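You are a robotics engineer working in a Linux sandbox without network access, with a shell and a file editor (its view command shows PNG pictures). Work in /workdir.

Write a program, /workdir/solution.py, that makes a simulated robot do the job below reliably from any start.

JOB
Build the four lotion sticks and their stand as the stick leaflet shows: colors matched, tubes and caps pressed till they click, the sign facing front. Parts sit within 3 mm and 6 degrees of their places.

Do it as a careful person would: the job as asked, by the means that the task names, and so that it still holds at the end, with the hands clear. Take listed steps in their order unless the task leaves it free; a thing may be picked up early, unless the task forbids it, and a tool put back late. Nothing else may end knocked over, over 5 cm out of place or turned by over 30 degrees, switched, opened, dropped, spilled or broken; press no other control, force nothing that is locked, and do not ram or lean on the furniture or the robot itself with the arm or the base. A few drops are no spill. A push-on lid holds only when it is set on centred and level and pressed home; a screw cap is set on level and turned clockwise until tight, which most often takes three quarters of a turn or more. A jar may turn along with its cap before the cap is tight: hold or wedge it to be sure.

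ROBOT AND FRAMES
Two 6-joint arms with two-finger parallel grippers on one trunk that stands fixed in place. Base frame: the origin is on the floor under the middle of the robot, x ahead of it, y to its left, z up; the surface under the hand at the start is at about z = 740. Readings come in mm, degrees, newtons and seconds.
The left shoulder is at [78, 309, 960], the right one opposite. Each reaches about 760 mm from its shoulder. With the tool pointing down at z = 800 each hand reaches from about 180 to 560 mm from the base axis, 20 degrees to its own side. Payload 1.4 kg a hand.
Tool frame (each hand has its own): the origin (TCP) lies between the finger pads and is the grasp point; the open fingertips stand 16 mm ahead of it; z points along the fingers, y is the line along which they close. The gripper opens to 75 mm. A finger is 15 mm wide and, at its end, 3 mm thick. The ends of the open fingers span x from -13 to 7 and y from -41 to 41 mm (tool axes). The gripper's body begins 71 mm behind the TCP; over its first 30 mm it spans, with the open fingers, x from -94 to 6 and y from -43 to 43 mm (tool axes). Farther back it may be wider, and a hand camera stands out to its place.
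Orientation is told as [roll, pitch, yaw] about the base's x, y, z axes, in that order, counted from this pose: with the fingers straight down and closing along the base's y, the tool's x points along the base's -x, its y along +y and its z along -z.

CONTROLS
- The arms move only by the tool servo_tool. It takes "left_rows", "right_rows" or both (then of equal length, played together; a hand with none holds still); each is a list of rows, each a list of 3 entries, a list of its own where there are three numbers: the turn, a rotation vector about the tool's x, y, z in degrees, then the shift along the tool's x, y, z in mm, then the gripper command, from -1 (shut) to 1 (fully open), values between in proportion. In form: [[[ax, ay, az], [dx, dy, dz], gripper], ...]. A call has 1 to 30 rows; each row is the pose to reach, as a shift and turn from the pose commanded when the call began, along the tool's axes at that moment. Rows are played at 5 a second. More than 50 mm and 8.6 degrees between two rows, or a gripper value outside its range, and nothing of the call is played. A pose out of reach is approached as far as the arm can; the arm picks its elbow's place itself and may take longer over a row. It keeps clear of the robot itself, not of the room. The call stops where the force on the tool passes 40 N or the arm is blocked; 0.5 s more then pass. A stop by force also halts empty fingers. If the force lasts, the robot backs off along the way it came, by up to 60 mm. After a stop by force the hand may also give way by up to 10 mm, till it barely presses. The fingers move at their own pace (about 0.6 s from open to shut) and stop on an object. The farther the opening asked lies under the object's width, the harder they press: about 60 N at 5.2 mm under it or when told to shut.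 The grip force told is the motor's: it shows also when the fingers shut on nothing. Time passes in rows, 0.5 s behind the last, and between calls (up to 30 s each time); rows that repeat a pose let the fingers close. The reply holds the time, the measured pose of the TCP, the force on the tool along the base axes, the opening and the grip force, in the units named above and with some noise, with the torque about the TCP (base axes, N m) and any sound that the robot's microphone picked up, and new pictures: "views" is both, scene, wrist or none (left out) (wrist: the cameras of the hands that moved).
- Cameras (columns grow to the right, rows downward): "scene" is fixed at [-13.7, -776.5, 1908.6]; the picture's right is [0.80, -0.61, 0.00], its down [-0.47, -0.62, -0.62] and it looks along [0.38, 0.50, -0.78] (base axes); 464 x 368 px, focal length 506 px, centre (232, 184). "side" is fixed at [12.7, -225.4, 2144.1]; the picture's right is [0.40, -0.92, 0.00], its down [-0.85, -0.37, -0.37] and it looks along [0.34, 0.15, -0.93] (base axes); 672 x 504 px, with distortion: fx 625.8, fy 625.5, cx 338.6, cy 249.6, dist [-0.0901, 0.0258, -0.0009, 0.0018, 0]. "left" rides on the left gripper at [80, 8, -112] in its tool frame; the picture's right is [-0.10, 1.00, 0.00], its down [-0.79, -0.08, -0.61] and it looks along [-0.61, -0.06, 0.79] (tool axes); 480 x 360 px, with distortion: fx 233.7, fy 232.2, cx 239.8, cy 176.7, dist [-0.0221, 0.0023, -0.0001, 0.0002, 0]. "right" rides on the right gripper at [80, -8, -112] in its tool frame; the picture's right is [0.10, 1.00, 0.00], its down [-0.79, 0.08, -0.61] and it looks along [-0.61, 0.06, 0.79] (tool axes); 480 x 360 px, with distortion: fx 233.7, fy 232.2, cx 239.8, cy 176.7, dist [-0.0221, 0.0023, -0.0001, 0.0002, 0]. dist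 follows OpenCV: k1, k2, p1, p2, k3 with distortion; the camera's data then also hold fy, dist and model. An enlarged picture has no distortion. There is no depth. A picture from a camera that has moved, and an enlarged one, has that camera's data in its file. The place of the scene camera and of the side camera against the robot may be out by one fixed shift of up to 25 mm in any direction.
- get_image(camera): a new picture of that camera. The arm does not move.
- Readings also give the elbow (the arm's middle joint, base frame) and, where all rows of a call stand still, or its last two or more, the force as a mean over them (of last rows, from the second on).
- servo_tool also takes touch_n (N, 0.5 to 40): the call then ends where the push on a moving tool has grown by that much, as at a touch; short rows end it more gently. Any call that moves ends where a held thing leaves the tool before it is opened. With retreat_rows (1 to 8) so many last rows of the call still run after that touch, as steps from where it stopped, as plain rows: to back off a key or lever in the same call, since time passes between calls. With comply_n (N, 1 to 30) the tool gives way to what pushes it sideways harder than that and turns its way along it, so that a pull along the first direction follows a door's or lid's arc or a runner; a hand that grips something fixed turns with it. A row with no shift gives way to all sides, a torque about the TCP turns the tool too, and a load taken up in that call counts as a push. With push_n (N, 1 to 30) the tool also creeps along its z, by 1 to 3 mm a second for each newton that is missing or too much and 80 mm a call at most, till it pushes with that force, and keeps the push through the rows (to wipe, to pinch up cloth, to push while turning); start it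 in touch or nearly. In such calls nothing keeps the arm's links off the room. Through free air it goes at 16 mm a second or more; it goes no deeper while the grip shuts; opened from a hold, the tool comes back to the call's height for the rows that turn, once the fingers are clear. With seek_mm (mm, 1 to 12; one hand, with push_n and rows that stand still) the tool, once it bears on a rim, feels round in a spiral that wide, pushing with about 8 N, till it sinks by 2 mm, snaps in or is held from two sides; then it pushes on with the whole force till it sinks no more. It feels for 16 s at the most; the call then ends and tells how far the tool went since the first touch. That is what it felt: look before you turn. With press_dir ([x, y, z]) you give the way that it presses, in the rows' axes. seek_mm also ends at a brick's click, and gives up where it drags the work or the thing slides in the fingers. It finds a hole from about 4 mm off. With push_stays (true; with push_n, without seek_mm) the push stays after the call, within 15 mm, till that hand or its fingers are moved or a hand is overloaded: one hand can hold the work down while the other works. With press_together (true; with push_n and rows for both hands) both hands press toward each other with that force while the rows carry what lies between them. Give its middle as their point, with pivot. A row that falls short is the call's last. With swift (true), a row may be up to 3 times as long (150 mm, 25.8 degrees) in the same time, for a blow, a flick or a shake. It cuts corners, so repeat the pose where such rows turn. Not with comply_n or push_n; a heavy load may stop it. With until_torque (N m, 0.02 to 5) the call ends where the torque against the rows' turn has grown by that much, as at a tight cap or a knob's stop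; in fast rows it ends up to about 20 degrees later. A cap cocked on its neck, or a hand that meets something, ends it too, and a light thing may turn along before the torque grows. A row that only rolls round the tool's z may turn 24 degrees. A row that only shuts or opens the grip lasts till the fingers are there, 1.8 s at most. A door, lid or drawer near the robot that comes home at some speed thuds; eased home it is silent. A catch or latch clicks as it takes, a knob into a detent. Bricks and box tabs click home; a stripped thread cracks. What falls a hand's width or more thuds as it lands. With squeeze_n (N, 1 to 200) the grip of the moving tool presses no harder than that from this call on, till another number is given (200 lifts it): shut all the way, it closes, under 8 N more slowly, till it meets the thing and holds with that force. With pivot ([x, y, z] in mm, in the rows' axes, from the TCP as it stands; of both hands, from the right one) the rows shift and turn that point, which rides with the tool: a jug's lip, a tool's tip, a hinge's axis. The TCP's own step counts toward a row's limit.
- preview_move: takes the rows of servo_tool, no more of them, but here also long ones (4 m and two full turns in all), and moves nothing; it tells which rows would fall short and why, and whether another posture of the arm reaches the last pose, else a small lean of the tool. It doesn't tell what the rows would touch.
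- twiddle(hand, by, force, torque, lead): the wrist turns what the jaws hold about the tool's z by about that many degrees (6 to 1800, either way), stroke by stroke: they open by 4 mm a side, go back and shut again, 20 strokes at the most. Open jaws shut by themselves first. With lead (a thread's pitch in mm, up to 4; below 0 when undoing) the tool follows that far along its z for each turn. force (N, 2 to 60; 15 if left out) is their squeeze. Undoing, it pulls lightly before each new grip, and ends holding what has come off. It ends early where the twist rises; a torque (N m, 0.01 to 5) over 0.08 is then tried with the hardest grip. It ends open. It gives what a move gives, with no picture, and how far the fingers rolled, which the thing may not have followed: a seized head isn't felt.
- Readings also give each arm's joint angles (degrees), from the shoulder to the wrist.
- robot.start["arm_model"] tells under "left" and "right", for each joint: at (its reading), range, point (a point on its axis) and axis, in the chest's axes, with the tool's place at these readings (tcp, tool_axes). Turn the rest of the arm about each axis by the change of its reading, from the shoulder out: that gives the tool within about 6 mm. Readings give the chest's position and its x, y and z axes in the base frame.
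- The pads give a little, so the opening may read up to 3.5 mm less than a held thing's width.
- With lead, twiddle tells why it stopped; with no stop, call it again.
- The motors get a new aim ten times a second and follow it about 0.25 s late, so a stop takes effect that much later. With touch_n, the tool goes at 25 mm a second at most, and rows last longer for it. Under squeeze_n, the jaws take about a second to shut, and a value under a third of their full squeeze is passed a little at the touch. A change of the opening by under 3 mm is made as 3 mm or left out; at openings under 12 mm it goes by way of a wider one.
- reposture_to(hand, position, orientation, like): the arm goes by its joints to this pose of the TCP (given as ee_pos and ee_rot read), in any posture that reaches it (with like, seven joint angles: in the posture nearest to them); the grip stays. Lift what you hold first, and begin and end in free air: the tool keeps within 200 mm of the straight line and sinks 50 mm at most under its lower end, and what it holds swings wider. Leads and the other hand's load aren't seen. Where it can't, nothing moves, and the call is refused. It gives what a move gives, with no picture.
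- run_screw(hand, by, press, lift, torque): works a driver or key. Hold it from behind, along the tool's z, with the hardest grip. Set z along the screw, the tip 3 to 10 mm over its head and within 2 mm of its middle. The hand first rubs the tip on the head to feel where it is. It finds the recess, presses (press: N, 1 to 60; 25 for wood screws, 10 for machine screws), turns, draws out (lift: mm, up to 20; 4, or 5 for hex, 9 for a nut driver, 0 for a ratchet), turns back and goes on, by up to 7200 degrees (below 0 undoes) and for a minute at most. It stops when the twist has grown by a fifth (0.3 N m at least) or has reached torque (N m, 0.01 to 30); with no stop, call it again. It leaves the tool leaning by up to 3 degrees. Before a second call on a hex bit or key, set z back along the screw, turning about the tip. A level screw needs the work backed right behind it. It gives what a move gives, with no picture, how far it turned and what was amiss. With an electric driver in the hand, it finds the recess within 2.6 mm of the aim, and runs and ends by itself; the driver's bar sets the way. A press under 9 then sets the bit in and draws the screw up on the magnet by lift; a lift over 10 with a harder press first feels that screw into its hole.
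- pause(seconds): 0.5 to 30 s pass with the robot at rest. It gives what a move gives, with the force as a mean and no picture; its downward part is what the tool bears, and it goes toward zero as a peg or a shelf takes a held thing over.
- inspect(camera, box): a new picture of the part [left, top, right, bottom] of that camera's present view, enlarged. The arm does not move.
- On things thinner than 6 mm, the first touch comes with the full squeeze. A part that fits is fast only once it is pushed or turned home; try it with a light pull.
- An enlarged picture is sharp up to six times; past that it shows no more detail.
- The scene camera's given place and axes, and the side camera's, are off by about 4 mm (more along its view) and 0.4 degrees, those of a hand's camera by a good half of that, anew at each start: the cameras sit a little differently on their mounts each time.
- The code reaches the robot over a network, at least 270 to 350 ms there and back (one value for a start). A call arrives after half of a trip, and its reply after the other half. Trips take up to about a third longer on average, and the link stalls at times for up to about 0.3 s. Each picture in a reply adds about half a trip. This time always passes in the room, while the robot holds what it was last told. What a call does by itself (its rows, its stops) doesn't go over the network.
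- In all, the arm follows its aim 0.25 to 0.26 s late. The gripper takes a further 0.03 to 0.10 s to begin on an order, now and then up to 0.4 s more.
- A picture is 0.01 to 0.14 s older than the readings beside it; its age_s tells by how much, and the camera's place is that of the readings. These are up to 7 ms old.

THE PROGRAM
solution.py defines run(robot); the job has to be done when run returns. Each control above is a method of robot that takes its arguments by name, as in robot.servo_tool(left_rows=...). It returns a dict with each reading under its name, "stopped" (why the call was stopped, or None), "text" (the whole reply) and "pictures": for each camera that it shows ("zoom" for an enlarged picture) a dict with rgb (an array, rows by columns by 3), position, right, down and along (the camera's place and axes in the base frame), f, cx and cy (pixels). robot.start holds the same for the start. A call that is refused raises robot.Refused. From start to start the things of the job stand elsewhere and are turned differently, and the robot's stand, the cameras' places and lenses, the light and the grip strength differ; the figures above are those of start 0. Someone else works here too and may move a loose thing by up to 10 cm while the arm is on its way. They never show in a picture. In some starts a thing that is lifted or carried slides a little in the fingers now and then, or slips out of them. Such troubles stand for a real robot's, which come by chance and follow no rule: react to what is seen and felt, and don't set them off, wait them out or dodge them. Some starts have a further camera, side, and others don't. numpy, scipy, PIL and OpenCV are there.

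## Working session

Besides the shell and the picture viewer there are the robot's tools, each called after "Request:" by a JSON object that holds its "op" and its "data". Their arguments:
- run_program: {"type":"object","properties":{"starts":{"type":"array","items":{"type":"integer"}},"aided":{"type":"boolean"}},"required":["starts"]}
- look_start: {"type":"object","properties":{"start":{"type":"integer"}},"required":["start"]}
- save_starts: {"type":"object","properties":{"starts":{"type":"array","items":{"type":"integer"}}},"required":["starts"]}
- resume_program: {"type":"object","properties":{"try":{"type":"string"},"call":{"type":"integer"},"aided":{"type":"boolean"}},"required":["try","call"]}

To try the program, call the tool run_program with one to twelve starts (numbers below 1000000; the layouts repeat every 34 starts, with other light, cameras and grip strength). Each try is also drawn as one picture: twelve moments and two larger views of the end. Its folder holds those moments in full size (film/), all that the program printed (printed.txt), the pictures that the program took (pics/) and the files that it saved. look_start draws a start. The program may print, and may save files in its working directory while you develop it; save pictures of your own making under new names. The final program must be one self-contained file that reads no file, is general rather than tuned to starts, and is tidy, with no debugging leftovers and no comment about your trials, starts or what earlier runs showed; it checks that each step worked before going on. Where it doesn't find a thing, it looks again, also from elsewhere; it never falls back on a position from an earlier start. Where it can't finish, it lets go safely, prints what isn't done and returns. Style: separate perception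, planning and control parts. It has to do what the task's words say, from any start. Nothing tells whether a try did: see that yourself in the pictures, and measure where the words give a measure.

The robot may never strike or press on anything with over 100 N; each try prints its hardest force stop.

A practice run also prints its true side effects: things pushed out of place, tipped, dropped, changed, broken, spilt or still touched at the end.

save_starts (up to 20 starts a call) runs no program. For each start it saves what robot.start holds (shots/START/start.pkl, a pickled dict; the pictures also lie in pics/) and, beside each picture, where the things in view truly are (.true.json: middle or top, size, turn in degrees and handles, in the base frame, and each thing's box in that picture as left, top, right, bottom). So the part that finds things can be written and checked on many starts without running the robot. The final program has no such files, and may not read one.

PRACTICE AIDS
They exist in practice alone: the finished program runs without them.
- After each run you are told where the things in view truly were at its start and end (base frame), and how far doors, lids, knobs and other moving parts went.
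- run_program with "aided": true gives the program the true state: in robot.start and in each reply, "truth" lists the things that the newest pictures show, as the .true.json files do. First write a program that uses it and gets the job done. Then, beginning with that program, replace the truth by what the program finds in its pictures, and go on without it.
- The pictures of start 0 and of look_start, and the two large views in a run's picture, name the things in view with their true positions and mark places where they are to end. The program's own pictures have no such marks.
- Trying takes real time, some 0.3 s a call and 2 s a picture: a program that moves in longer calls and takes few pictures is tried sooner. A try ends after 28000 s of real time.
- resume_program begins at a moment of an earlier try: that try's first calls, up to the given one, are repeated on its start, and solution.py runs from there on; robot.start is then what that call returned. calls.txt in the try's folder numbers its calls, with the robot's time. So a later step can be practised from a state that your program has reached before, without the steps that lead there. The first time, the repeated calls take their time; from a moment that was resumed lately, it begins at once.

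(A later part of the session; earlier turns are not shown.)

```bash
cd /workdir && cat src/60_building.py
```

```text
# ======================================================================================
# Control 3: setting a held part into its seat
# ======================================================================================

HOVER = 2.5
PROBE = 3.5
AIM = 0.9


class Fitter:
    """Feels a part into its seat: aim by eye just above the mouth, dip a little, see whether it went in."""

    def __init__(self, scout, part, seat):
        self.scout, self.driver, self.world = scout, scout.driver, scout.world
        self.part, self.seat, self.arm, self.handling = part, seat, part.carrier, HANDLING[part.kind]
        self.bases = bases_of(self.world, part)
        self.eyes = [self.arm]

    def target(self, height=0.0):
        return shift(Z * height) @ true_seat(self.world, self.part, self.seat)

    def tool(self, height):
        return self.target(height) @ inverse(self.part.place)

    def offset(self):
        return offset(self.part, self.target())

    def foot(self, height):
        """Points of the part's foot when it is so high above its seat."""
        skin = self.part.shape.skin
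        return apply(self.target(height), skin[(skin[:, 2] < 3) & (abs(skin[:, 0]) > abs(skin[:, 0]).max() - 35)])

    def look(self, touched=False):
        """Measures the part and what it goes into; returns what was seen."""
        stand = self.world.stand
        self.part.loosen(np.multiply(CARRIED, 1.0 if touched else 0.3))
        if touched:
            stand.loosen(TOUCHED)
        for base in self.bases:
            base.put(stand.pose @ home(self.world, base), UPRIGHT if base.kind == "post" else SEATED, stand)
            base.loosen(np.multiply(ROCKED, touched))
        things = [self.part] + (self.bases or [stand])
        points = np.vstack([thing.skin for thing in [self.part] + self.bases] + [self.foot(self.handling.mouth)])
        return [thing for arm in self.eyes for thing in self.scout.look(arm, things, points, 12)]

    def come(self):
        """Carries the part to just above its seat."""
        driver, stand, handling = self.driver, self.world.stand, self.handling
        driver.park(self.world.other(self.arm))
        driver.travel(self.arm, self.tool(handling.clear + 18))
        self.part.loosen(CARRIED)
        if stand not in self.scout.look(self.arm, [stand]) + self.look() and not self.scout.confirm(stand):
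            stand.lose()
            raise Failed("the stand isn't where it was")
        if self.part.kind == "sign":
            self.add_eye()
        if handling.clear > handling.mouth:
            driver.line(self.arm, self.tool(handling.clear + 6), rest=1)
            self.look()
            driver.line(self.arm, self.tool(handling.mouth + 10), pace=8, rest=1)

    def add_eye(self):
        """Brings the other hand's camera to watch from the side."""
        other, mouth = self.world.other(self.arm), self.handling.mouth
        points = np.vstack([self.foot(mouth + height) for height in (-8 if self.bases else 1, 3, 12)])
        if self.scout.go_to_see(other, points, [self.part] + self.bases, points.mean(0) - self.arm.camera[:3, 3]):
            self.eyes = [other, self.arm]
            self.scout.look(other, [self.world.stand])
            self.look()

    def aim(self):
        gain = 1.0
        for landing in range(8):
            step = difference(self.tool(self.handling.mouth + HOVER), self.arm.pose)
            self.driver.land(self.arm, nudge(self.arm.pose, gain * step))
            self.look()
            beside = self.offset()[0]
            if beside < AIM * (1 + 0.1 * landing):
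                break
            gain = 1.0 if beside > 2 or landing == 0 else 0.6

    def dip(self):
        """Lowers the part a little into the mouth; False if it stays on the rim or slips off beside it."""
        depth = self.handling.mouth - PROBE
        for _ in range(2):
            self.driver.line(self.arm, shift(Z * min(depth - self.offset()[1], -1)) @ self.arm.pose, pace=1.4)
            self.look(touched=True)
            beside, above = self.offset()
            if not depth + 1 < above < self.handling.mouth - 1:
                break
        return above < depth + 1.5 and beside < 2

    def enter(self):
        for attempt in range(8):
            if attempt == (0 if self.part.kind in ("cap", "post") else 2):
                self.add_eye()
            self.aim()
            if self.dip():
                return
            self.driver.line(self.arm, shift(Z * (self.handling.mouth + 8 - self.offset()[1])) @ self.arm.pose, pace=3)
            self.look(touched=True)
        raise Failed(f"the {self.part.name} doesn't go in")

    def lower(self):
        """Guides the part down inside its seat, as far as it goes freely."""
        above, lowest = self.offset()[1], self.handling.short + 2
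        while above > lowest + 5:
            self.driver.line(self.arm, self.tool(max(above - 14, lowest)), pace=3)
            self.look(touched=True)
            before, above = above, self.offset()[1]
            if before - above < 2:
                break

    def press(self):
        """Pushes the part home, harder and harder till it clicks or is seen to be down."""
        driver, handling = self.driver, self.handling
        for force in (4, 10, 15, 20, 25, 30, 30) if handling.snaps else (4, 6, 9):
            if force > 4 or not handling.short:
                aside = 0.7 * (self.target()[:2, 3] - self.part.pose[:2, 3])
                driver.push(self.arm, force, 7, aside, **({} if handling.snaps else {"comply_n": 2}))
            if not handling.snaps:
                self.look(touched=True)
            if driver.heard_click() if handling.snaps else self.offset()[1] < 3 + 2 * handling.short:
                return
        raise Failed(f"the {self.part.name} doesn't go home")

    def fit(self):
        self.come()
        self.driver.sounds.clear()
        self.enter()
        self.lower()
        self.press()
        self.driver.relax(self.arm)


# ======================================================================================
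# Control 4: the job
# ======================================================================================

TRIES = 5
TRAY_LEEWAY = 48.0


class Builder:
    def __init__(self, driver):
        self.driver, self.world, self.scout = driver, driver.world, Scout(driver)
        self.leeway = TRAY_LEEWAY

    def approach(self, arm, thing, hold, opening):
        """Brings the open fingers to a pose in a thing's axes."""
        driver = self.driver
        driver.park(self.world.other(arm))
        driver.travel(arm, thing.pose @ hold @ shift(0, 0, -BACK_OFF), opening)
        for back in (BACK_OFF, 22):
            if back < BACK_OFF:
                driver.line(arm, thing.pose @ hold @ shift(0, 0, -back), rest=1)
            if thing not in self.scout.look(arm, [thing]):
                thing.lose()
                raise Failed(f"the {thing.name} isn't where it was")
        if not reaches(arm, thing.pose @ hold, slack=2):
            raise NoWay(f"the {thing.name} is farther away than it seemed")
        driver.line(arm, thing.pose @ hold @ shift(0, 0, -6))
        driver.line(arm, thing.pose @ hold)
        driver.settle(arm, thing.pose @ hold, 0.8)

    def drag_stand(self):
        """Slides the stand towards the work place as far as one grip takes it, bearing most of its weight."""
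        driver, stand = self.driver, self.world.stand
        self.scout.locate(stand)
        arm, pinch, path = plan_drag(self.world)
        self.approach(arm, stand, pinch, PINCH_OPENING)
        driver.push(arm, 2, 3)
        driver.grip(arm, 0, squeeze_n=200)
        pinch = inverse(stand.pose) @ arm.pose
        for leg in [path[k:k + 4] for k in range(0, len(path), 4)] + [path[-1:]]:
            if arm.opening > 20:
                driver.line(arm, *(shift(Z * 5.5) @ pose @ pinch for pose in leg), pace=10)
        driver.relax(arm)
        pose = arm.pose @ inverse(pinch)
        stand.put(standing(*pose[:2, 3], TABLE_Z, yaw_of(pose)), SLID_ALONG)
        driver.grip(arm, PINCH_OPENING - 8)
        driver.line(arm, shift(Z * 60) @ arm.pose, rest=1)
        if not self.scout.confirm(stand, [arm]):
            stand.lose()
            raise Failed("the stand didn't follow the hand")

    def take(self, part, plan):
        """Grips and lifts a part, unless the hand holds it already."""
        if plan.pick is None:
            return
        driver, arm, handling = self.driver, plan.arm, HANDLING[part.kind]
        self.approach(arm, part, plan.pick @ plan.hold, handling.width + 22)
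        grasp = inverse(arm.pose) @ part.pose @ plan.pick
        way, start = drawn_in(arm, part, plan.hold, self.leeway) if part.kind == "sign" else (0, None)
        driver.grip(arm, 0, squeeze_n=12)
        if not -3.5 < arm.opening - handling.width < (20 if part.kind == "sign" else 2):
            part.loosen(NUDGED if part.carrier else SHIFTED)
            raise Failed(f"the fingers missed the {part.name}")
        part.put(arm.pose @ between_pads(grasp, plan.hold), GRIPPED, arm)
        arm.held = part
        if way:
            self.leeway -= way
            driver.line(arm, start, pace=5, rest=1)
        driver.line(arm, shift(Z * LIFT) @ arm.pose, pace=8, rest=1)
        driver.grip(arm, 0, squeeze_n=handling.squeeze)
        if -3.5 < arm.opening - handling.width < 2 and self.scout.confirm(part, [arm]):
            return
        if part.kind != "sign":
            driver.line(arm, shift(-Z * LIFT) @ arm.pose, pace=8)
            driver.relax(arm)
            self.release(arm, part.pose, SHIFTED)
        raise Failed(f"the fingers took the {part.name} badly")

    def release(self, arm, pose, spread, carrier=None):
        """Lets go of a part, which then settles at about this pose, and backs off."""
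        driver, part = self.driver, arm.held
        part.put(pose, spread, carrier)
        arm.held = None
        driver.grip(arm, HANDLING[part.kind].width + 10, squeeze_n=200)
        driver.line(arm, arm.pose @ shift(0, 0, -BACK_OFF), rest=1)

    def set_aside(self, part):
        """Sets a part down on the bare table, from where it can be taken anew."""
        driver, plan = self.driver, plan_transfer(self.world, part, free_spots(self.world))
        if plan is None:
            if not part.carrier:
                part.lose()
            raise Failed(f"no hand can move the {part.name}")
        arm = plan.arm
        self.take(part, plan)
        driver.park(self.world.other(arm))
        driver.travel(arm, shift(Z * LIFT) @ plan.end @ inverse(part.place))
        part.loosen(CARRIED)
        self.scout.look(arm, [part])
        driver.line(arm, shift(Z * 8) @ plan.end @ inverse(part.place), pace=8, rest=1)
        driver.push(arm, 3, 10)
        driver.relax(arm)
        self.release(arm, standing(*part.pose[:2, 3], TABLE_Z, yaw_of(part.pose)), SHIFTED)
        if not self.scout.confirm(part, [arm]):
            part.lose()

    def assemble(self, part, plan):
        """Takes a part, sets it into a seat and checks that it sits there."""
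        scout, stand = self.scout, self.world.stand
        seat = inverse(stand.pose) @ plan.end
        self.take(part, plan)
        fitter = Fitter(scout, part, seat)
        fitter.fit()
        part.built = HANDLING[part.kind].snaps
        self.release(plan.arm, fitter.target(), SEATED, stand)
        if scout.confirm(part, fitter.eyes, lambda: sits_right(part, stand.pose @ seat)):
            if part.kind == "post":
                scout.find_slot(plan.arm, part)
            part.built = part.kind != "post" or abs(difference(home(self.world, part), part.place)[5]) < 6
        elif not part.built:
            if not scout.confirm(part):
                part.lose()
            raise Failed(f"the {part.name} isn't in its seat")

    def place(self, part):
        """Brings a part to its place, or else makes that possible."""
        world, stand = self.world, self.world.stand
        self.scout.locate(stand)
        self.scout.locate(part)
        plan = plan_transfer(world, part, [(cost, stand.pose @ seat) for cost, seat in seats_for(world, part)])
        if plan:
            self.assemble(part, plan)
        elif part.carrier in world.arms or at_work_place(stand):
            self.set_aside(part)
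        else:
            self.drag_stand()

    def recover(self):
        """Gets both hands into free air."""
        for arm in self.world.arms:
            try:
                if not arm.held and self.driver.asked[arm.name] == 0:
                    self.driver.grip(arm, min(arm.opening + 15, WIDEST), squeeze_n=200)
                lift = raised(arm, arm.angles, min(arm.pose[2, 3] + 70, 990))
                if lift:
                    self.driver.follow(arm, lift, 10, rest=1)
                if arm.held:
                    arm.held.loosen(SLID)
                    self.scout.look(arm, [arm.held])
            except Failed as trouble:
                print(trouble)

    def persist(self, done, step):
        """Repeats a step till it is done."""
        for _ in range(TRIES):
            if done():
                break
            try:
                step()
            except (Failed, self.driver.robot.Refused) as trouble:
                print(trouble)
                self.recover()

    def empty_hands(self):
        for arm in self.world.arms:
            self.persist(lambda: not arm.held, lambda: self.set_aside(arm.held))

    def build(self):
        """Goes through the leaflet's steps; a part that resists is tried again after the others of its kind."""
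        world = self.world
        self.scout.balance_colours()
        self.scout.survey()
        self.persist(lambda: world.stand.known and at_work_place(world.stand), self.drag_stand)
        for parts in world.parts.values():
            for part in parts * 2:
                self.persist(lambda: part.built, lambda: self.place(part))
                self.empty_hands()
            if not all(part.built for part in parts):
                return

    def finish(self):
        for arm in self.world.arms:
            self.persist(lambda: is_parked(arm), lambda: self.driver.park(arm))


def between_pads(grasp, hold):
    """A part's pose in the tool's axes once the closing pads have centred and squared it."""
    planned = inverse(hold)
    pad = apply(hold, PAD)
    moved = (apply(grasp, pad) - PAD) * (1, 0, 1)
    return shift(moved) @ nudge(planned, np.r_[0, 0, 0, 0, difference(grasp, planned)[4], 0], PAD)


def run(robot):
    builder = Builder(Driver(robot))
    try:
        builder.build()
    except (Failed, robot.Refused) as trouble:
        print(trouble)
    builder.finish()
    left = [part.name for parts in builder.world.parts.values() for part in parts if not part.built]
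    print("Not done: " + ", ".join(left) if left else "All parts are in place.")
```

```bash
cd /workdir && cat src/20_shapes.py src/35_world.py
```

```text
# ======================================================================================
# Perception 1: what the things look like
# ======================================================================================

TABLE_Z = 740.0
TRAY_Z = 745.0
COLOURS = ("purple", "green", "orange", "blue")

# Typical RGB of each material, lit from above and in shade, and how much its gloss varies its colour.
MATERIALS = {
    "purple": ((140, 106, 195), (40, 35, 57), 0.35),
    "green": ((84, 150, 84), (30, 50, 33), 0.35),
    "orange": ((225, 135, 62), (64, 41, 21), 0.35),
    "blue": ((72, 132, 205), (24, 41, 59), 0.35),
    "pale purple": ((190, 176, 218), (77, 74, 92), 0.2),
    "pale green": ((180, 218, 162), (79, 98, 69), 0.2),
    "pale orange": ((221, 192, 136), (94, 80, 54), 0.2),
    "pale blue": ((161, 199, 219), (73, 95, 106), 0.2),
    "wood": ((175, 140, 90), (53, 48, 30), 0.25),
    "ochre": ((170, 138, 55), (66, 52, 16), 0.6),
    "paper": ((205, 210, 195), (65, 69, 61), 0.2),
    "grey": ((170, 180, 178), (65, 71, 68), 0.2),
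    "tray": ((157, 176, 178), (83, 92, 93), 0.2),
    "mat": ((115, 146, 130), (62, 80, 71), 0.2),
}
MATERIAL = {name: index for index, name in enumerate(MATERIALS)}
HOLE = len(MATERIALS)
ANYTHING = HOLE + 1

# Points on visible edges: `across` leads from the `inner` material to the `outer` one, and
# `fade` is +1 where the outer side is the darker one, -1 where it is the lighter one.
Contour = namedtuple("Contour", "points along across inner outer fade")


def pick(contour, which):
    return Contour(*(field[which] for field in contour))


class Shape:
    """A rigid model: edges between faces, round walls, and convex solids that hide things."""

    SPACING = 2.0

    def __init__(self):
        self.edges = []
        self.walls = []
        self.hulls = []
        self.skin = np.zeros((0, 3))

    def solid(self, points):
        points = np.array(points, float)
        hull = ConvexHull(points)
        self.hulls.append(hull.equations[np.unique(hull.equations.round(3), axis=0, return_index=True)[1]])
        skin = np.vstack([points, self.skin] + [np.linspace(a, b, int(length(a - b) / 6) + 2)
                                                for face in hull.simplices
                                                for a, b in itertools.combinations(points[face], 2)])
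        self.skin = skin[np.unique(np.round(skin / 5), axis=0, return_index=True)[1]]
        self.middle = (skin.min(0) + skin.max(0)) / 2
        self.radius = np.linalg.norm(skin - self.middle, axis=1).max()
        return self

    def block(self, low, high):
        return self.solid(list(itertools.product(*zip(low, high))))

    def edge(self, points, along, normals, materials, across=None, convex=True, faint=False):
        first, second = (np.broadcast_to(n, points.shape) for n in normals)
        if across is None:
            across = unit(second - first) * (1 if convex else -1)
        fields = [points, along, across, first, second,
                  [MATERIAL.get(m, m) for m in materials] + [convex + 2 * faint]]
        self.edges.append(np.hstack([np.broadcast_to(f, points.shape) for f in fields]))

    def line(self, start, end, normals, materials, across=None, margin=1.0):
        start, end = np.array(start, float), np.array(end, float)
        along = unit(end - start)
        count = max(2, int(length(end - start) / self.SPACING), min(int(1.5 * length(end - start)), 24))
        points = np.linspace(start + margin * along, end - margin * along, count)
        self.edge(points, along, normals, materials, across)

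    def ring(self, radius):
        angles = np.linspace(0, 2 * np.pi, max(12, int(2 * np.pi * radius / 1.5)), endpoint=False)
        outward = np.stack([np.cos(angles), np.sin(angles), 0 * angles], 1)
        return outward, np.cross(Z, outward)

    def patch(self, middle, half_a, half_b, materials):
        """A flat rectangle of one material in another, facing along half_a x half_b."""
        middle, half_a, half_b = (np.array(v, float) for v in (middle, half_a, half_b))
        normal = unit(np.cross(half_a, half_b))
        for out, side in ((half_a, half_b), (-half_a, half_b), (half_b, half_a), (-half_b, half_a)):
            self.line(middle + out - side, middle + out + side, (normal, normal), materials, unit(out))

    def box(self, low, high, material):
        bounds = np.array([low, high], float)
        for a, b in itertools.combinations(range(3), 2):
            for i, j in itertools.product((0, 1), repeat=2):
                start, end = bounds.copy()
                start[a] = end[a] = bounds[i, a]
                start[b] = end[b] = bounds[j, b]
                normals = (np.eye(3)[a] * (2 * i - 1), np.eye(3)[b] * (2 * j - 1))
                self.line(start, end, normals, (material, material))
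        return self.block(low, high)

    def lathe(self, profile, faint=()):
        """A turned part from (radius, height, material from there on), bottom to top.

        Rims at the heights `faint` show only where they are part of the outline.
        """
        corners = np.array([point[:2] for point in profile], float)
        steps = unit(np.diff(corners, axis=0))
        normals = np.stack([steps[:, 1], -steps[:, 0]], 1)
        for k in range(1, len(profile) - 1):
            outward, along = self.ring(corners[k, 0])
            faces = [outward * n[0] + Z * n[1] for n in normals[k - 1:k + 1]]
            across = unit(outward * (steps[k - 1, 0] + steps[k, 0]) + Z * (steps[k - 1, 1] + steps[k, 1]))
            self.edge(outward * corners[k, 0] + Z * corners[k, 1], along, faces,
                      (profile[k - 1][2], profile[k][2]), across, steps[k] @ normals[k - 1] < 1e-6,
                      corners[k, 1] in faint)
        for (r0, z0, material), (r1, z1, _) in zip(profile, profile[1:]):
            if r0 == r1 and z1 > z0:
                self.walls.append((r0, z0, z1, MATERIAL[material]))
                outward = self.ring(4.0)[0]
                self.solid(np.vstack([outward * r0 + Z * z0, outward * r0 + Z * z1]))
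        return self

    def above(self, height):
        """A copy without the edges below a height."""
        shape = copy.copy(self)
        shape.edges = [edges[edges[:, 2] > height] for edges in self.edges]
        return shape

    def contour(self, eye, up):
        """The edges seen from `eye`; `eye` and the direction `up` are in the shape's axes."""
        if len(self.edges) > 1:
            self.edges = [np.vstack(self.edges)]
        points, along, across, first, second, kind = np.split(self.edges[0], 6, axis=1)
        sight = unit(eye - points)
        sees_first, sees_second = (sight * first).sum(1) > 0.03, (sight * second).sum(1) > 0.03
        both = sees_first & sees_second & (kind[:, 2] < 2)
        outline = (sees_first ^ sees_second) & (kind[:, 2] % 2 > 0)
        fade = np.where(both, np.maximum(first @ up, 0) - np.maximum(second @ up, 0), 0)
        alike = kind[:, 0] == kind[:, 1]
        parts = [pick(Contour(points, along, np.where(both[:, None], across, unit(first + second)),
                              np.where(sees_first, kind[:, 0], kind[:, 1]).astype(int),
                              np.where(both, kind[:, 1], ANYTHING).astype(int),
                              np.where(alike, np.sign(fade), 0)),
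                      outline | (both & (~alike | (abs(fade) > 0.5))))]
        distance = length(eye[:2])
        for radius, low, high, material in self.walls:
            if distance > radius + 1:
                heights = np.linspace(low + 0.7, high - 0.7, max(2, int((high - low) / 1.5)))[:, None]
                ones = np.ones(len(heights), int)
                for side in (-1, 1):
                    angle = np.arctan2(eye[1], eye[0]) + side * np.arccos(radius / distance)
                    outward = np.outer(ones, [np.cos(angle), np.sin(angle), 0])
                    parts.append(Contour(outward * radius + Z * heights, np.outer(ones, Z), outward,
                                         ones * material, ones * ANYTHING, ones * 0.0))
        contour = Contour(*map(np.concatenate, zip(*parts)))
        return pick(contour, ~self.hides(contour.points, eye, -0.2))

    def hides(self, points, eye, margin):
        """Which points this shape, grown by the margin, hides from the eye."""
        hidden = np.zeros(len(points), bool)
        sight = unit(eye - points)
        near = np.flatnonzero(np.linalg.norm(cross(self.middle - points, sight), axis=1)
                              < self.radius + 2 * abs(margin))
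        for planes in self.hulls if len(near) else ():
            height = points[near] @ planes[:, :3].T + planes[:, 3] - margin
            rate = sight[near] @ planes[:, :3].T
            reach = -height / np.where(abs(rate) < 1e-9, 1e-9, rate)
            enter = np.where(rate <= -1e-9, reach, -np.inf).max(1)
            leave = np.where(rate > -1e-9, reach, np.inf).min(1)
            hidden[near] |= (enter < leave) & (leave > max(0.0, 4 * margin))
        return hidden

    def gap(self, points):
        """About the distance of each point from the shape, below 0 inside it."""
        return np.min([(points @ p[:, :3].T + p[:, 3]).max(1) for p in self.hulls], axis=0)


# The stand's axes: x along the row of wells from purple to blue, y to the back, z from its foot.
STAND_TOP = 30.0
WELL_DEPTH = 7.0
SOCKET_DEPTH = 19.0
POST_HEIGHT = 150.0
SLOT_FLOOR = 100.0
HOLDER_HEIGHT = 22.0
WELLS = {colour: np.array([58.0 * k - 87.0, -12.0]) for k, colour in enumerate(COLOURS)}
SOCKETS = (np.array([-100.0, 35.0]), np.array([100.0, 35.0]))


def stand_shape(top=STAND_TOP, well=15.8, socket=8.5, strip=0.3, label=27.2):
    shape = Shape().box((-130, -55, 0), (130, 55, top), "wood")
    outward, along = shape.ring(well)
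    for colour, (x, y) in WELLS.items():
        shape.edge(outward * well + (x, y, top), along, (Z, Z), ("wood", ANYTHING), -outward)
        for side in (-1, 1):
            end = np.array([x + side * label, -42, top + strip])
            shape.line(end - 8.5 * Y, end + 8.5 * Y, (Z, Z), (colour, ANYTHING), side * X)
    for x, y in SOCKETS:
        shape.patch((x, y, top), X * socket, Y * socket, (HOLE, "wood"))
    return shape


def tray_shape(a=145.0, b=137.0, h=9.0):
    shape = Shape().block((-a, -b, 0), (a, b, TRAY_Z - TABLE_Z))
    for out, side in ((X * a, Y * b), (-X * a, Y * b), (Y * b, X * a), (-Y * b, X * a)):
        shape.line(out - side + Z * h, out + side + Z * h, (Z, Z), ("tray", "mat"), unit(out), 15)
        shape.block(out - side, out + side - 7 * unit(out) + Z * h)
    return shape


def dial_shape(c, r=15.0, h=16.0, rb=11.5, hb=23.0, ch=0.9, rs=2.7, hs=51.0, top=55.0):
    return Shape().lathe([(0, 0, c), (r, 0, c), (r, h, c), (rb, h, c), (rb, hb - ch, c), (rb - ch, hb, c),
                          (rs, hb, c), (rs, hs, c), (1.0, top, c), (0, top, c)], [top])


def tube_shape(c, r=15.2, z1=9.5, z2=31.5, hn=42.0, rn=13.5, ri=12.55, h=52.0):
    return Shape().lathe([(0, 0, HOLE), (ri, 0, c), (r, 0, c), (r, z1, "paper"), (r, z2, c), (r, hn, c),
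                          (rn, hn, c), (rn, h, c), (ri, h, HOLE), (0, h, HOLE)], [hn, h])


def refill_shape(c, r=11.45, z1=10.9, h=58.0):
    c = "pale " + c
    return Shape().lathe([(0, 0, "grey"), (r, 0, "grey"), (r, z1, c), (r, h - 2, c), (r - 0.8, h, c), (0, h, c)], [h - 2])


def cap_shape(c, r=16.0, ch=1.4, ri=14.0, h=30.0):
    return Shape().lathe([(0, 0, HOLE), (ri, 0, c), (r, 0, c), (r, h - ch, c), (r - ch, h, c), (0, h, c)])


def post_shape(a=8.0, h=POST_HEIGHT, slot=2.5, floor=SLOT_FLOOR, back=0.0):
    """The slot opens towards +x."""
    shape = Shape().box((-a, -a, 0), (a, a, h), "wood")
    shape.patch((a, 0, (h + floor) / 2), Y * slot, Z * (h - floor) / 2, (HOLE, "wood"))
    shape.patch(((a + back) / 2, 0, h), X * (a - back) / 2, Y * slot, (HOLE, "wood"))
    return shape


def sign_shape(a=99.0, t=2.0, h=60.0, strip=11.8):
    """The text faces -y."""
    shape = Shape().block((-a, -t, 0), (a, t, h))
    shape.line((-a, -t, strip), (a, -t, strip), (-Y, -Y), ("ochre", "paper"), Z)
    shape.line((-a, -t, h), (a, -t, h), (-Y, Z), ("paper", ANYTHING))
    shape.line((-a, t, h), (a, t, h), (Y, Z), ("wood", "wood"))
    for side, band in ((-1, "ochre"), (1, "wood")):
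        shape.line((-a, side * t, 0), (a, side * t, 0), (side * Y, -Z), (band, "wood"))
        shape.line((side * a, t, 0), (side * a, t, h), (Y, side * X), ("wood", "wood"))
        for low, high, face in ((0, strip, "ochre"), (strip, h, "paper")):
            shape.line((side * a, -t, low), (side * a, -t, high), (-Y, side * X), (face, "wood"))
    return shape


# The middle of the pads in the tool's axes.
PAD = np.array([-2.0, 0.0, 6.0])
# Sections of a finger: place along the tool's z, extent along x, thickness.
FINGER = ((16, -6, 5, 3), (0, -14, 6, 5), (-15, -28, 6, 8.5), (-30, -48, 6, 14), (-48, -88, 6, 22), (-66, -88, 6, 26))


@functools.lru_cache(None)
def hand_shape(opening):
    shape = Shape().block((-90, -48, -100), (-4, 48, -58)).block((-80, -35, -230), (-10, 35, -100))
    for side in (-1, 1):
        for sections in zip(FINGER, FINGER[1:]):
            shape.solid([(x, side * (opening / 2 + y), z) for z, back, front, thick in sections
                         for x in (back, front) for y in (0, thick)])
    return shape


CAMERA_ARM = Shape().block((-15, -20, -135), (97, 20, -98))


# ======================================================================================
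# Perception 3: where the things are, and where the hands truly are
# ======================================================================================

# Spreads of a pose (x, y, z and the turns about them) for a thing that has just been ...
SPOTTED = (25, 25, 0.2, 0.2, 0.2, 8)
SHIFTED = (4, 4, 0.1, 0.1, 0.1, 2)
SLID_ALONG = (7, 7, 0.6, 0.2, 0.2, 5)
TOUCHED = (0.6, 0.6, 0.05, 0.05, 0.05, 0.3)
SEATED = (0.7, 0.7, 1.5, 1.2, 1.2, 2)
UPRIGHT = (0.3, 0.3, 0.2, 0.1, 0.1, 1)
ROCKED = (0.3, 0.3, 0.1, 0.7, 0.7, 0)
NUDGED = (1.5, 1.5, 3, 3, 3, 2)
GRIPPED = (2, 0.15, 2, 0.4, 3, 0.4)
CARRIED = (1, 0.03, 1, 0.1, 1.5, 0.1)
SLID = (4, 0.1, 6, 0.3, 10, 0.3)


class Belief:
    """The covariance of one Kalman filter over the errors of both arms and the places of all things."""

    def __init__(self):
        self.covariance = np.zeros((0, 0))

    def allot(self, spread):
        block = slice(len(self.covariance), len(self.covariance) + len(spread))
        self.covariance = block_diag(self.covariance, np.diag(np.square(spread)))
        return block

    def forget(self, block, keep=0.0):
        self.covariance[block] *= keep
        self.covariance[:, block] *= keep

    def loosen(self, block, root):
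        self.covariance[block, block] += root @ root.T

    def widen(self, block, slopes):
        """Slopes by a block of the state as slopes by the whole state."""
        whole = np.zeros((len(slopes), len(self.covariance)))
        whole[:, block] = slopes
        return whole

    def learn(self, slopes, before, values, after):
        """The step of the state once slopes @ state, of covariance `before`, is found to be `values`."""
        gain = np.linalg.solve(before, slopes @ self.covariance).T
        self.covariance += gain @ (after - before) @ gain.T
        self.covariance = (self.covariance + self.covariance.T) / 2
        return gain @ values


class Thing:
    """`place` is a thing's pose on its carrier, which is an arm, the stand, or None for the table."""

    def __init__(self, name, kind, shape, material, belief, colour=None):
        self.name, self.kind, self.colour = name, kind, colour
        self.shapes = shape, shape.above(HOLDER_HEIGHT) if kind == "post" else shape
        self.material, self.belief = MATERIAL[material], belief
        self.block = belief.allot(SPOTTED)
        self.carrier = self.place = self.last_seen = None
        self.built = False

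    @property
    def shape(self):
        """As long as a post stands in its holder, its foot doesn't show."""
        return self.shapes[self.carrier is None]

    @property
    def known(self):
        return self.place is not None and (not isinstance(self.carrier, Thing) or self.carrier.known)

    @property
    def pose(self):
        return self.carrier.pose @ self.place if self.carrier else self.place

    @property
    def middle(self):
        return apply(self.pose, self.shape.middle)

    @property
    def skin(self):
        return apply(self.pose, self.shape.skin)

    def put(self, pose, spread, carrier=None):
        self.carrier, self.place = carrier, inverse(carrier.pose) @ pose if carrier else pose
        self.belief.forget(self.block)
        self.loosen(spread)

    def lose(self):
        self.last_seen = self.pose if self.known else self.last_seen
        self.carrier = self.place = None
        self.built = False

    def loosen(self, spread):
        """Allows for a further move; a held thing turns about the pads, any other about its foot."""
        arm = self.place[:3, 3] - PAD if isinstance(self.carrier, Arm) else np.zeros(3)
        self.belief.loosen(self.block, lever(arm) * spread)

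    def slopes(self):
        """How the thing shifts and turns with the filter's state."""
        if not self.carrier:
            return self.belief.widen(self.block, np.eye(6))
        frame = self.carrier.pose
        return (self.belief.widen(self.block, block_diag(frame[:3, :3], frame[:3, :3]))
                + lever(self.pose[:3, 3] - frame[:3, 3]) @ self.carrier.slopes())


class Arm:
    """An arm's readings, their errors, and from both the tool's true `pose`.

    The errors are those of the joints, of the arm's foot, a drift that changes as the arm moves,
    and the camera's seat.
    """

    BENT, FOOT, DRIFT, SEAT = slice(0, 6), slice(6, 9), slice(9, 15), slice(15, 21)
    SPREAD = np.repeat([1.5, 2.5, 12, 1.0, 0.25, 1.8, 0.2], 3)
    BACKLASH = np.repeat([0.3, 0.06], 3)

    def __init__(self, name, start, picture, belief):
        self.name, self.belief = name, belief
        self.side = 1 if name == "left" else -1
        chest = shift(start["chest position"])
        chest[:3, :3] = Rotation.from_matrix(np.array(start["chest axes"]).T).as_matrix()
        self.chain = Chain(start["arm_model"][name], chest)
        self.errors = np.zeros(len(self.SPREAD))
        self.block = belief.allot(self.SPREAD)
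        self.angles = self.held = None
        self.gain = np.ones(3)
        self.read(start)
        self.lens = View(picture)
        self.mount = inverse(self.reading) @ self.lens.pose

    def read(self, reply):
        self.reading = shift(reply[f"{self.name}_ee_pos"]) @ DOWN
        angles = Rotation.from_euler("xyz", reply[f"{self.name}_ee_rot"], degrees=True)
        self.reading[:3, :3] = angles.as_matrix() @ self.reading[:3, :3]
        self.opening = reply[f"{self.name}_gripper_width"]
        told = np.array(reply[f"{self.name}_joint angles"], float)[JOINTS]
        exact = self.chain.refine(self.reading, told)
        before, self.angles = self.angles, told if exact is None else exact
        if before is not None:
            keep = np.exp(-length(self.angles - before) / 60)
            self.errors[self.DRIFT] *= keep
            drift = slice(self.block.start + self.DRIFT.start, self.block.start + self.DRIFT.stop)
            self.belief.forget(drift, keep)
            self.belief.loosen(drift, np.diag(self.SPREAD[self.DRIFT] * np.sqrt(1 - keep ** 2) + self.BACKLASH))
        self.pose = self.pose_at(self.angles)

    def correct(self, step):
        self.errors += step
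        self.pose = self.pose_at(self.angles)

    def pose_at(self, angles):
        bent = self.chain.forward(angles + self.errors[self.BENT])[0]
        return nudge(shift(self.errors[self.FOOT]) @ bent, self.errors[self.DRIFT])

    def angles_for(self, pose, near=None):
        goal = shift(-self.errors[self.FOOT]) @ nudge(pose, -self.errors[self.DRIFT])
        if near is None:
            return self.chain.solve(goal, self.errors[self.BENT])
        return self.chain.refine(goal, near, self.errors[self.BENT])

    @property
    def camera(self):
        return self.pose @ nudge(self.mount, self.errors[self.SEAT])

    def slopes(self):
        """How the tool shifts and turns with the filter's state."""
        joints = self.chain.jacobian(self.angles + self.errors[self.BENT], self.pose[:3, 3] - self.errors[self.FOOT])
        return self.belief.widen(self.block, np.hstack([joints, np.eye(6)[:, :3], np.eye(6), np.zeros((6, 6))]))

    def camera_slopes(self):
        seat = np.hstack([np.zeros((6, self.SEAT.start)), block_diag(self.pose[:3, :3], self.pose[:3, :3])])
        return lever(self.camera[:3, 3] - self.pose[:3, 3]) @ self.slopes() + self.belief.widen(self.block, seat)

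    @property
    def hand(self):
        return hand_shape(round(self.opening)), self.pose


class World:
    def __init__(self, start, pictures):
        self.belief = Belief()
        self.arms = [Arm(name, start, pictures[name], self.belief) for name in ("left", "right")]
        self.left_start = self.arms[0].pose[:3, 3]
        self.things = []
        self.stand = self.add("stand", "stand", stand_shape(), "wood")
        self.trays = [self.add(f"{arm.name} tray", "tray", tray_shape(), "tray") for arm in self.arms]
        self.parts = {kind: [self.add(f"{colour} {kind}", kind, make(colour), shade + colour, colour)
                             for colour in COLOURS]
                      for kind, make, shade in (("dial", dial_shape, ""), ("tube", tube_shape, ""),
                                                ("refill", refill_shape, "pale "), ("cap", cap_shape, ""))}
        self.parts["post"] = [self.add(f"{order} post", "post", post_shape(), "wood") for order in ("first", "second")]
        self.parts["sign"] = [self.add("sign", "sign", sign_shape(), "wood")]

    def add(self, name, kind, shape, material, colour=None):
        self.things.append(Thing(name, kind, shape, material, self.belief, colour))
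        return self.things[-1]

    def known(self):
        return [thing for thing in self.things if thing.known]

    def other(self, arm):
        return self.arms[arm is self.arms[0]]

    @property
    def wall(self):
        """How near the wall on the left can be: beyond the tray, and beyond where the hand stood at first."""
        tray = self.trays[0]
        return max(440, self.left_start[1] + 55, tray.skin[:, 1].max() + 60 if tray.known else 0)

    def floor(self, point):
        """The height of the tray or table under a point."""
        for tray in self.trays:
            if not tray.known or tray.shape.gap(apply(inverse(tray.pose), [(*point[:2], TABLE_Z + 2)]))[0] < 0:
                return TRAY_Z
        return TABLE_Z

    def in_the_way(self, camera, but=()):
        """Everything that can hide things from a camera, in that camera's axes."""
        bodies = [arm.hand for arm in self.arms]
        bodies += [(thing.shape, thing.pose) for thing in self.known() if thing not in but and thing.kind != "tray"]
        return [(shape, inverse(camera) @ pose) for shape, pose in bodies]

    def neighbours(self, arm, view, target, most=7):
        """The stand and the parts nearest to a thing, as far as a picture shows them."""
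        back = inverse(arm.camera)
        things = [thing for thing in self.known() if thing is not target and thing.kind != "tray"
                  and not (thing.built and thing.kind == "refill") and 30 < apply(back, thing.middle)[2] < 500
                  and view.shows(view.pixels(apply(back, thing.skin))).mean() > (0.05 if thing is self.stand else 0.3)]
        return sorted(things, key=lambda thing: (thing is not self.stand, length(thing.middle - target.middle)))[:most]

    def match(self, arm, view, things):
        """Fits the things and the camera to a picture, led by the first thing; learns nothing yet."""
        camera, poses = arm.camera, [thing.pose for thing in things]
        slopes = np.vstack([arm.camera_slopes()] + [thing.slopes() for thing in things])
        noise = [model_noise(thing.shape, thing.middle - camera[:3, 3]) for thing in things]
        before = slopes @ self.belief.covariance @ slopes.T + block_diag(CAMERA_NOISE, *noise)

        def layers_of(values):
            back = inverse(nudge(camera, values[:6]))
            return [Layer(view, thing.shape, back @ nudge(pose, step), back[:3, 2])
                    for thing, pose, step in zip(things, poses, values[6:].reshape(-1, 6))]

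        return Match(things, slopes, before, align_shapes(layers_of, before, self.in_the_way(camera, things)))

    def accept(self, match):
        step = self.belief.learn(match.slopes, match.before, match.fit.values, match.fit.covariance)
        for arm in self.arms:
            arm.correct(step[arm.block])
        for thing in self.known():
            thing.place = nudge(thing.place, step[thing.block])

    def recentre(self, arm, view, sign):
        """The sign's long edges fit even when it has slid along them, so other places are compared."""
        places, fits = [sign.place @ shift(X * by) for by in (0, -12, 12, -24, 24, -36, 36)], []
        for place in places:
            sign.place = place
            fits.append(self.match(arm, view, [sign]).fit)
        scores = [fit.support[0] * (fit.seen[0] > 0.9 * fits[0].seen[0]) for fit in fits]
        if max(scores) > max(scores[0] + 0.05, FITS):
            sign.place = places[np.argmax(scores)]
            sign.loosen(SLID if sign.carrier in self.arms else SHIFTED)
        else:
            sign.place = places[0]

    def measure(self, arm, view, target):
        """Refines a thing, its neighbours and the arm's errors from a picture.

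        Returns the things that were seen, or none if that thing isn't at or near its place.
        """
        if target.kind == "sign" and target.carrier is not self.stand:
            self.recentre(arm, view, target)
        covariance, place, held = self.belief.covariance.copy(), target.place, target.carrier in self.arms
        for attempt, swung in enumerate((0, 0, 10, -10, 20, -20) if held else (0, 0)):
            if attempt == 1:
                target.loosen(SLID if held else NUDGED if target.carrier else SHIFTED)
            target.place = nudge(place, np.r_[0, 0, 0, Y * swung], PAD)
            match = self.match(arm, view, [target] + self.neighbours(arm, view, target))
            if match.fit.seen[0] < HIDDEN:
                break
            good = [target] + [thing for thing, support in zip(match.things[1:], match.fit.support[1:]) if support > FITS]
            if len(good) < len(match.things):
                match = self.match(arm, view, good)
            if match.fit.support[0] > FITS:
                self.accept(match)
                return good
        self.belief.covariance, target.place = covariance, place
        return []


Match = namedtuple("Match", "things slopes before fit")
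FITS, HIDDEN = 0.5, 0.05
CAMERA_NOISE = np.diag(np.repeat([0.1, 0.04], 3) ** 2)


def model_noise(shape, sight):
    """The covariance of what a fit gets wrong because the model isn't quite the thing."""
    return block_diag(0.1 ** 2 * np.eye(3) + 0.003 ** 2 * np.outer(sight, sight),
                      np.degrees(0.15 / shape.radius) ** 2 * np.eye(3))


def align_shapes(layers_of, covariance, hidden_by):
    """Like fit_shapes, but first slides the picture of the first shape as far as it may be off."""
    def pixel(values):
        layer = layers_of(values)[0]
        return layer.view.pixels(apply(layer.pose, layer.shape.middle))

    start = np.zeros(len(covariance))
    centre = pixel(start)
    slopes = np.zeros((2, len(start)))
    slopes[:, :12] = np.stack([(pixel(0.01 * step) - centre) / 0.01 for step in np.eye(len(start))[:12]], 1)
    spread = slopes @ covariance @ slopes.T + np.eye(2)
    span = min(3 * np.sqrt(np.linalg.eigvalsh(spread)[-1]), 90)
    while span > 5:
        first, *others = layers_of(start)
        offset, _ = slide(*first, hidden_by + [(other.shape, other.pose) for other in others], span)
        start = start + covariance @ slopes.T @ np.linalg.solve(spread, offset)
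        span /= 6
    return fit_shapes(layers_of, covariance, hidden_by, 10, start)
```

```bash
cd /workdir && cat dev/hooks.py dev/job.py tools/job.sh tools/sum.py tools/st.py tools/ed.py; ls runs | tail -20
```

```text
# ---------------------------------------------------------------- development hooks
import pickle,time,os,sys,traceback
np.set_printoptions(precision=1,suppress=True,linewidth=220)
class Dev:
    n=0;calls=0;log=open('dev.txt','w');t=0;driver=None;last=None;truth={};keep=True;reply=None;F=0;loud=False
def T(x): return x[:3,3]
def say(*a,loud=False):
    line=f'[{Dev.calls} {Dev.t:.0f}s] '+' '.join(str(x) for x in a)
    Dev.log.write(line+'\n');Dev.log.flush()
    if loud: print(line)
def short(n): return ''.join(w[0] for w in n.split()[:-1])+n.split()[-1][:3].title()
def draw_layers(layers,hidden):
    v=layers[0].view;im=np.ascontiguousarray((255*(np.clip(v.rgb,0,255)/255)**.8).astype(np.uint8)[...,::-1])
    for l in layers:
        c=visible_contour(*l,[(o.shape,o.pose) for o in layers if o is not l]+list(hidden))[0]
        if not len(c.points): continue
        px,n,sh=trace(v,c,l.pose);o,w=edge_candidates(v,c,px,n,2);s=np.minimum(1,(w*np.exp(-.5*o**2)).max(1)/.3)
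        for p,k in zip(px,s): cv2.circle(im,tuple((p*16).astype(int)),14,(0,int(255*k),int(255*(1-k))) if k<.99 else (255,255,0),-1,cv2.LINE_AA,4)
    return im
_align=align_shapes
def align_shapes(layers_of,covariance,hidden_by):
    fit=_align(layers_of,covariance,hidden_by);Dev.n+=1
    L=layers_of(fit.values);names={id(t.shape):t.name for t in Dev.driver.world.things}
    nm=[names.get(id(l.shape),'?') for l in L]
    im=draw_layers(L,hidden_by);cv2.putText(im,f'{Dev.n} {nm[0]} {fit.support[0]:.2f}',(4,352),0,.55,(0,255,255),1,cv2.LINE_AA)
    os.makedirs('fit',exist_ok=True);cv2.imwrite(f'fit/{Dev.n:04d}.jpg',im)
    say(f'  fit{Dev.n}',' '.join(f'{short(n)}:{s:.2f}' for n,s in zip(nm[:4],fit.support)),f'({len(nm)}) seen {fit.seen[0]:.2f}',fit.values[:6],fit.values[6:12])
    if Dev.last is not None and Dev.keep:
        pickle.dump(dict(pic=Dev.last,gain=Dev.gain,names=nm,poses=[l.pose for l in L],up=L[0].up,support=fit.support,seen=fit.seen,
             hidden=[(names.get(id(s),None),p) for s,p in hidden_by],openings=[a.opening for a in Dev.driver.world.arms]),open(f'fit/{Dev.n:04d}.pkl','wb'))
    return fit
_call=Driver.call
def call(self,name,**k):
    Dev.driver=self;q0={a.name:a.angles for a in self.world.arms};r0={a.name:a.reading for a in self.world.arms}
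    r=_call(self,name,**k);Dev.calls+=1;Dev.t=r.get('t',Dev.t);Dev.reply=r
    if name in('inspect','get_image'):
        Dev.last=list(r['pictures'].values())[0];Dev.gain=[a.gain for a in self.world.arms if a.name==k['camera']][0]
    else:
        known=('t:','left_','right_','chest','left joints','right joints')
        extra=[l[:150] for l in r['text'].split('\n') if l and not l.startswith(known)]
        for a in self.world.arms:
            if a.name+'_rows' in k or k.get('hand')==a.name:
                Dev.F=r[a.name+'_ft_force'];rows=k.get(a.name+'_rows',[[[0,0,0],[0,0,0],0]])
                goal=r0[a.name]@shift(rows[-1][1])@turn(rows[-1][0]);q=a.chain.refine(goal,a.angles)
                if q is not None: open('moves.txt','a').write(' '.join([str(Dev.calls),a.name[0],str(len(rows)),str(int(len(k)>1)),str(int(a.held is not None))]+[f'{x:.3f}' for x in (*q0[a.name],*q,*a.angles)])+'\n')
                say(f'  {a.name[0].upper()} n={len(rows)}',T(goal)-T(r0[a.name]),*[f'{x}={y}' for x,y in k.items() if 'rows' not in x and x!='press_dir'],'err',T(a.reading)-T(goal),'at',T(a.pose),'F',np.array(r[a.name+'_ft_force']),'w',a.opening,r[a.name+'_finger_force'],(r['stopped'] or '')[:90],*extra)
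    return r
Driver.call=call
_init=Driver.__init__
def init(self,robot): Dev.driver=None;_init(self,robot);Dev.calls=2;Dev.driver=self
Driver.__init__=init
def show(world):
    for t in world.known(): say('   ',t.name,t.pose[:3,3],f'yaw {bearing(t.pose[:3,0]):.1f} lean {lean(t.pose):.1f}')
    for a in world.arms: say('   ',a.name,a.errors)
def rel(w,th): P=inverse(w.stand.pose)@th.pose;return f'{th.name} on stand {T(P)} lean {lean(P):.1f} yaw {bearing(P[:3,0]):.1f}'
def state_of(o): return {k:(('ref',v.name) if isinstance(v,(Thing,Arm)) else v) for k,v in o.__dict__.items() if k not in('belief','shapes','chain','lens')}
def save(d,name):
    w=d.world
    pickle.dump(dict(calls=Dev.calls,cov=w.belief.covariance,things=[state_of(t) for t in w.things+w.arms],asked=d.asked,start=Dev.start,pics=Dev.pics),open(f'{name}.state','wb'))
    say('SAVED',name,'after call',Dev.calls)
def begin(robot,state=None):
    if state is None:
        Dev.start={k:v for k,v in robot.start.items() if k!='pictures'};Dev.pics={k:robot.start['pictures'][k] for k in('left','right')};return Driver(robot)
    s=pickle.load(open(state,'rb'));Dev.start,Dev.pics=s['start'],s['pics']
    d=Driver.__new__(Driver);d.robot=robot;d.world=w=World(s['start'],s['pics']);d.asked=s['asked'];d.sounds=[]
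    by={t.name:t for t in w.things+w.arms};w.belief.covariance=s['cov']
    for t,v in zip(w.things+w.arms,s['things']): t.__dict__.update({k:(by[x[1]] if isinstance(x,tuple) and x and x[0]=='ref' else x) for k,x in v.items()})
    Dev.driver=d;Dev.calls=s['calls'];return d
def wrap_method(cls,name,after=None,before=None):
    f=getattr(cls,name)
    def g(self,*a,**k):
        if before: before(self,*a,**k)
        r=f(self,*a,**k)
        if after: after(self,r,*a,**k)
        return r
    setattr(cls,name,g)
class Stat: lands=dips=0;t0=0
def _look(s,r,touched=False):
    m=difference(s.part.pose,s.target())
    say(sys._getframe(2).f_code.co_name,s.part.name,''.join(str(r.count(t)) for t in [s.part]+(s.bases or [s.world.stand])),m[:3],m[3:],'grasp',T(s.part.place),'F',np.array(Dev.F),*[f'lean {lean(t.place):.1f}' for t in s.bases])
wrap_method(Fitter,'look',_look)
def _inc(n):
    def f(*a,**k): setattr(Stat,n,getattr(Stat,n)+1)
    return f
wrap_method(Driver,'land',_inc('lands'));wrap_method(Fitter,'dip',_inc('dips'))
def _take(s,part,plan): say('=====',part.name,plan.arm.name,'tilt',round(180-lean(plan.hold)),'headings',round(bearing(-(part.pose@plan.hold)[:3,0])),round(bearing(-(plan.end@plan.hold)[:3,0])))
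wrap_method(Builder,'take',lambda s,r,part,plan: say('held',T(part.place),turn_of(plan.hold@part.place),plan.arm.opening),_take)
def _placed(s,r,part,plan):
    say('PLACED',part.built,rel(s.world,part),'lands',Stat.lands,'dips',Stat.dips,f'cpu {time.process_time():.0f}');Stat.lands=Stat.dips=0;save(s.driver,part.name.replace(' ','_'))
wrap_method(Builder,'assemble',_placed)
wrap_method(Builder,'set_aside',lambda s,r,part:(say('ASIDE done',part.name,part.known and T(part.pose)),save(s.driver,f'aside{Dev.calls}')),lambda s,part:say('ASIDE',part.name))
wrap_method(Scout,'find_slot',lambda s,r,arm,post:say('slot',post.name,r,round(yaw_of(post.place))))
_allows=Driver.allows
def allows(s,arm,path):
    r=_allows(s,arm,path);Dev.calls+=1
    if not r: say('  PREVIEW refused',arm.name,T(arm.pose),T(arm.pose_at(path[-1])))
    return r
Driver.allows=allows
wrap_method(Scout,'survey',lambda s,r:(show(s.world),save(s.driver,'survey')))
wrap_method(Builder,'drag_stand',lambda s,r:(say('DRAGGED',T(s.world.stand.pose),round(yaw_of(s.world.stand.pose))),save(s.driver,'stand')))
wrap_method(Builder,'recover',lambda s,r:save(s.driver,f'recover{Dev.calls}'),lambda s:say('TROUBLE',sys.exc_info()[1],[f.name for f in traceback.extract_tb(sys.exc_info()[2])][2:]))
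wrap_method(Scout,'locate',None,lambda s,t:t.known or say('LOCATE',t.name,t.last_seen))
wrap_method(Scout,'find',lambda s,r,arm,view,t,*a:say('find',t.name,r,T(t.pose) if r else '',round(lean(t.pose)) if r else ''))
_run=run
def run(robot):
    Dev.keep=KEEP
    if STATE:
        d=begin(robot,STATE);Scout.balance_colours=Scout.survey=lambda s:None
    else: d=begin(robot)
    Driver.__new__=lambda c,r:d;Driver.__init__=lambda s,r:None
    try: _run(robot)
    except Exception: say(traceback.format_exc()[-600:],loud=True)
    say('END');print(Dev.calls,'calls',f'{Dev.t:.0f}s cpu {time.process_time():.0f}')
#!/bin/sh
# job.sh [state-file] : full job with logging
cd /workdir; (cat src/[0-9]*.py dev/hooks.py; echo "STATE='${1:+/workdir/runs/$1.state}';KEEP=${KEEP:-True}"; cat dev/job.py $EXTRA) > solution.py; python3 -m py_compile solution.py
"""sum.py RUN : one line of retries per start, then the troubles"""
import re,glob,sys
for f in sorted(glob.glob(f'/workdir/runs/{sys.argv[1]}_*/dev.txt'),key=lambda f:int(f.split('start')[1].split('/')[0])):
    t=open(f).read();o=[]
    for m in re.finditer(r'PLACED (\w+) (?:(\w)\w* )?(\w+) on stand .*lands (\d+) dips (\d+)',t):
        if int(m[5])>1 or m[1]=='False' or int(m[4])>5: o.append(f"{m[2] or ''}{m[3]}:{m[4]}/{m[5]}{'' if m[1]=='True' else '!'}")
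    print(f.split('/')[3][4:],'drags',t.count('DRAGGED'),'placed',t.count('PLACED True'),*o,'oor',t.count('out of reach'),'prev',t.count('PREVIEW'),'aside',t.count('ASIDE done'),'thud',t.count('thud'))
    for m in list(re.finditer(r'\[(\d+) \d+s\] TROUBLE (.*?) \[(.*)\]',t))[:int(sys.argv[2]) if len(sys.argv)>2 else 4]:
        print('     ',m[1],m[2],'<',*[x for x in re.findall(r"'(\w+)'",m[3]) if x not in('g','call','play','follow','place')][-3:])
"""offline: load a saved state -> world"""
import sys,pickle,numpy as np
sys.path.insert(0,'/workdir/tools')
from lib import *
g=load('99');globals().update(g);np.set_printoptions(precision=1,suppress=True,linewidth=200)
def state(f):
    s=pickle.load(open(f,'rb'));w=World(s['start'],s['pics'])
    by={t.name:t for t in w.things+w.arms};w.belief.covariance=s['cov']
    for t,v in zip(w.things+w.arms,s['things']): t.__dict__.update({k:(by[x[1]] if isinstance(x,tuple) and x and x[0]=='ref' else x) for k,x in v.items()})
    return w
def sub(f,a,b,n=1):
    f='/workdir/'+f;s=open(f).read();assert s.count(a)>=1,(f,a);open(f,'w').write(s.replace(a,b) if n==0 else s.replace(a,b,n))
def cut(f,a,b,new):
    f='/workdir/'+f;s=open(f).read();i=s.index(a);j=s.index(b,i+1) if b else len(s);open(f,'w').write(s[:i]+new+s[j:])
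032_start14
032_start17
032_start3
033_start17
033_start3
034_start0
034_start1
034_start14
034_start5
034_start7
034_start8
035_start14
035_start47
035_start48
036_start36
036_start37
036_start38
036_start47
036_start48
036_start51
```

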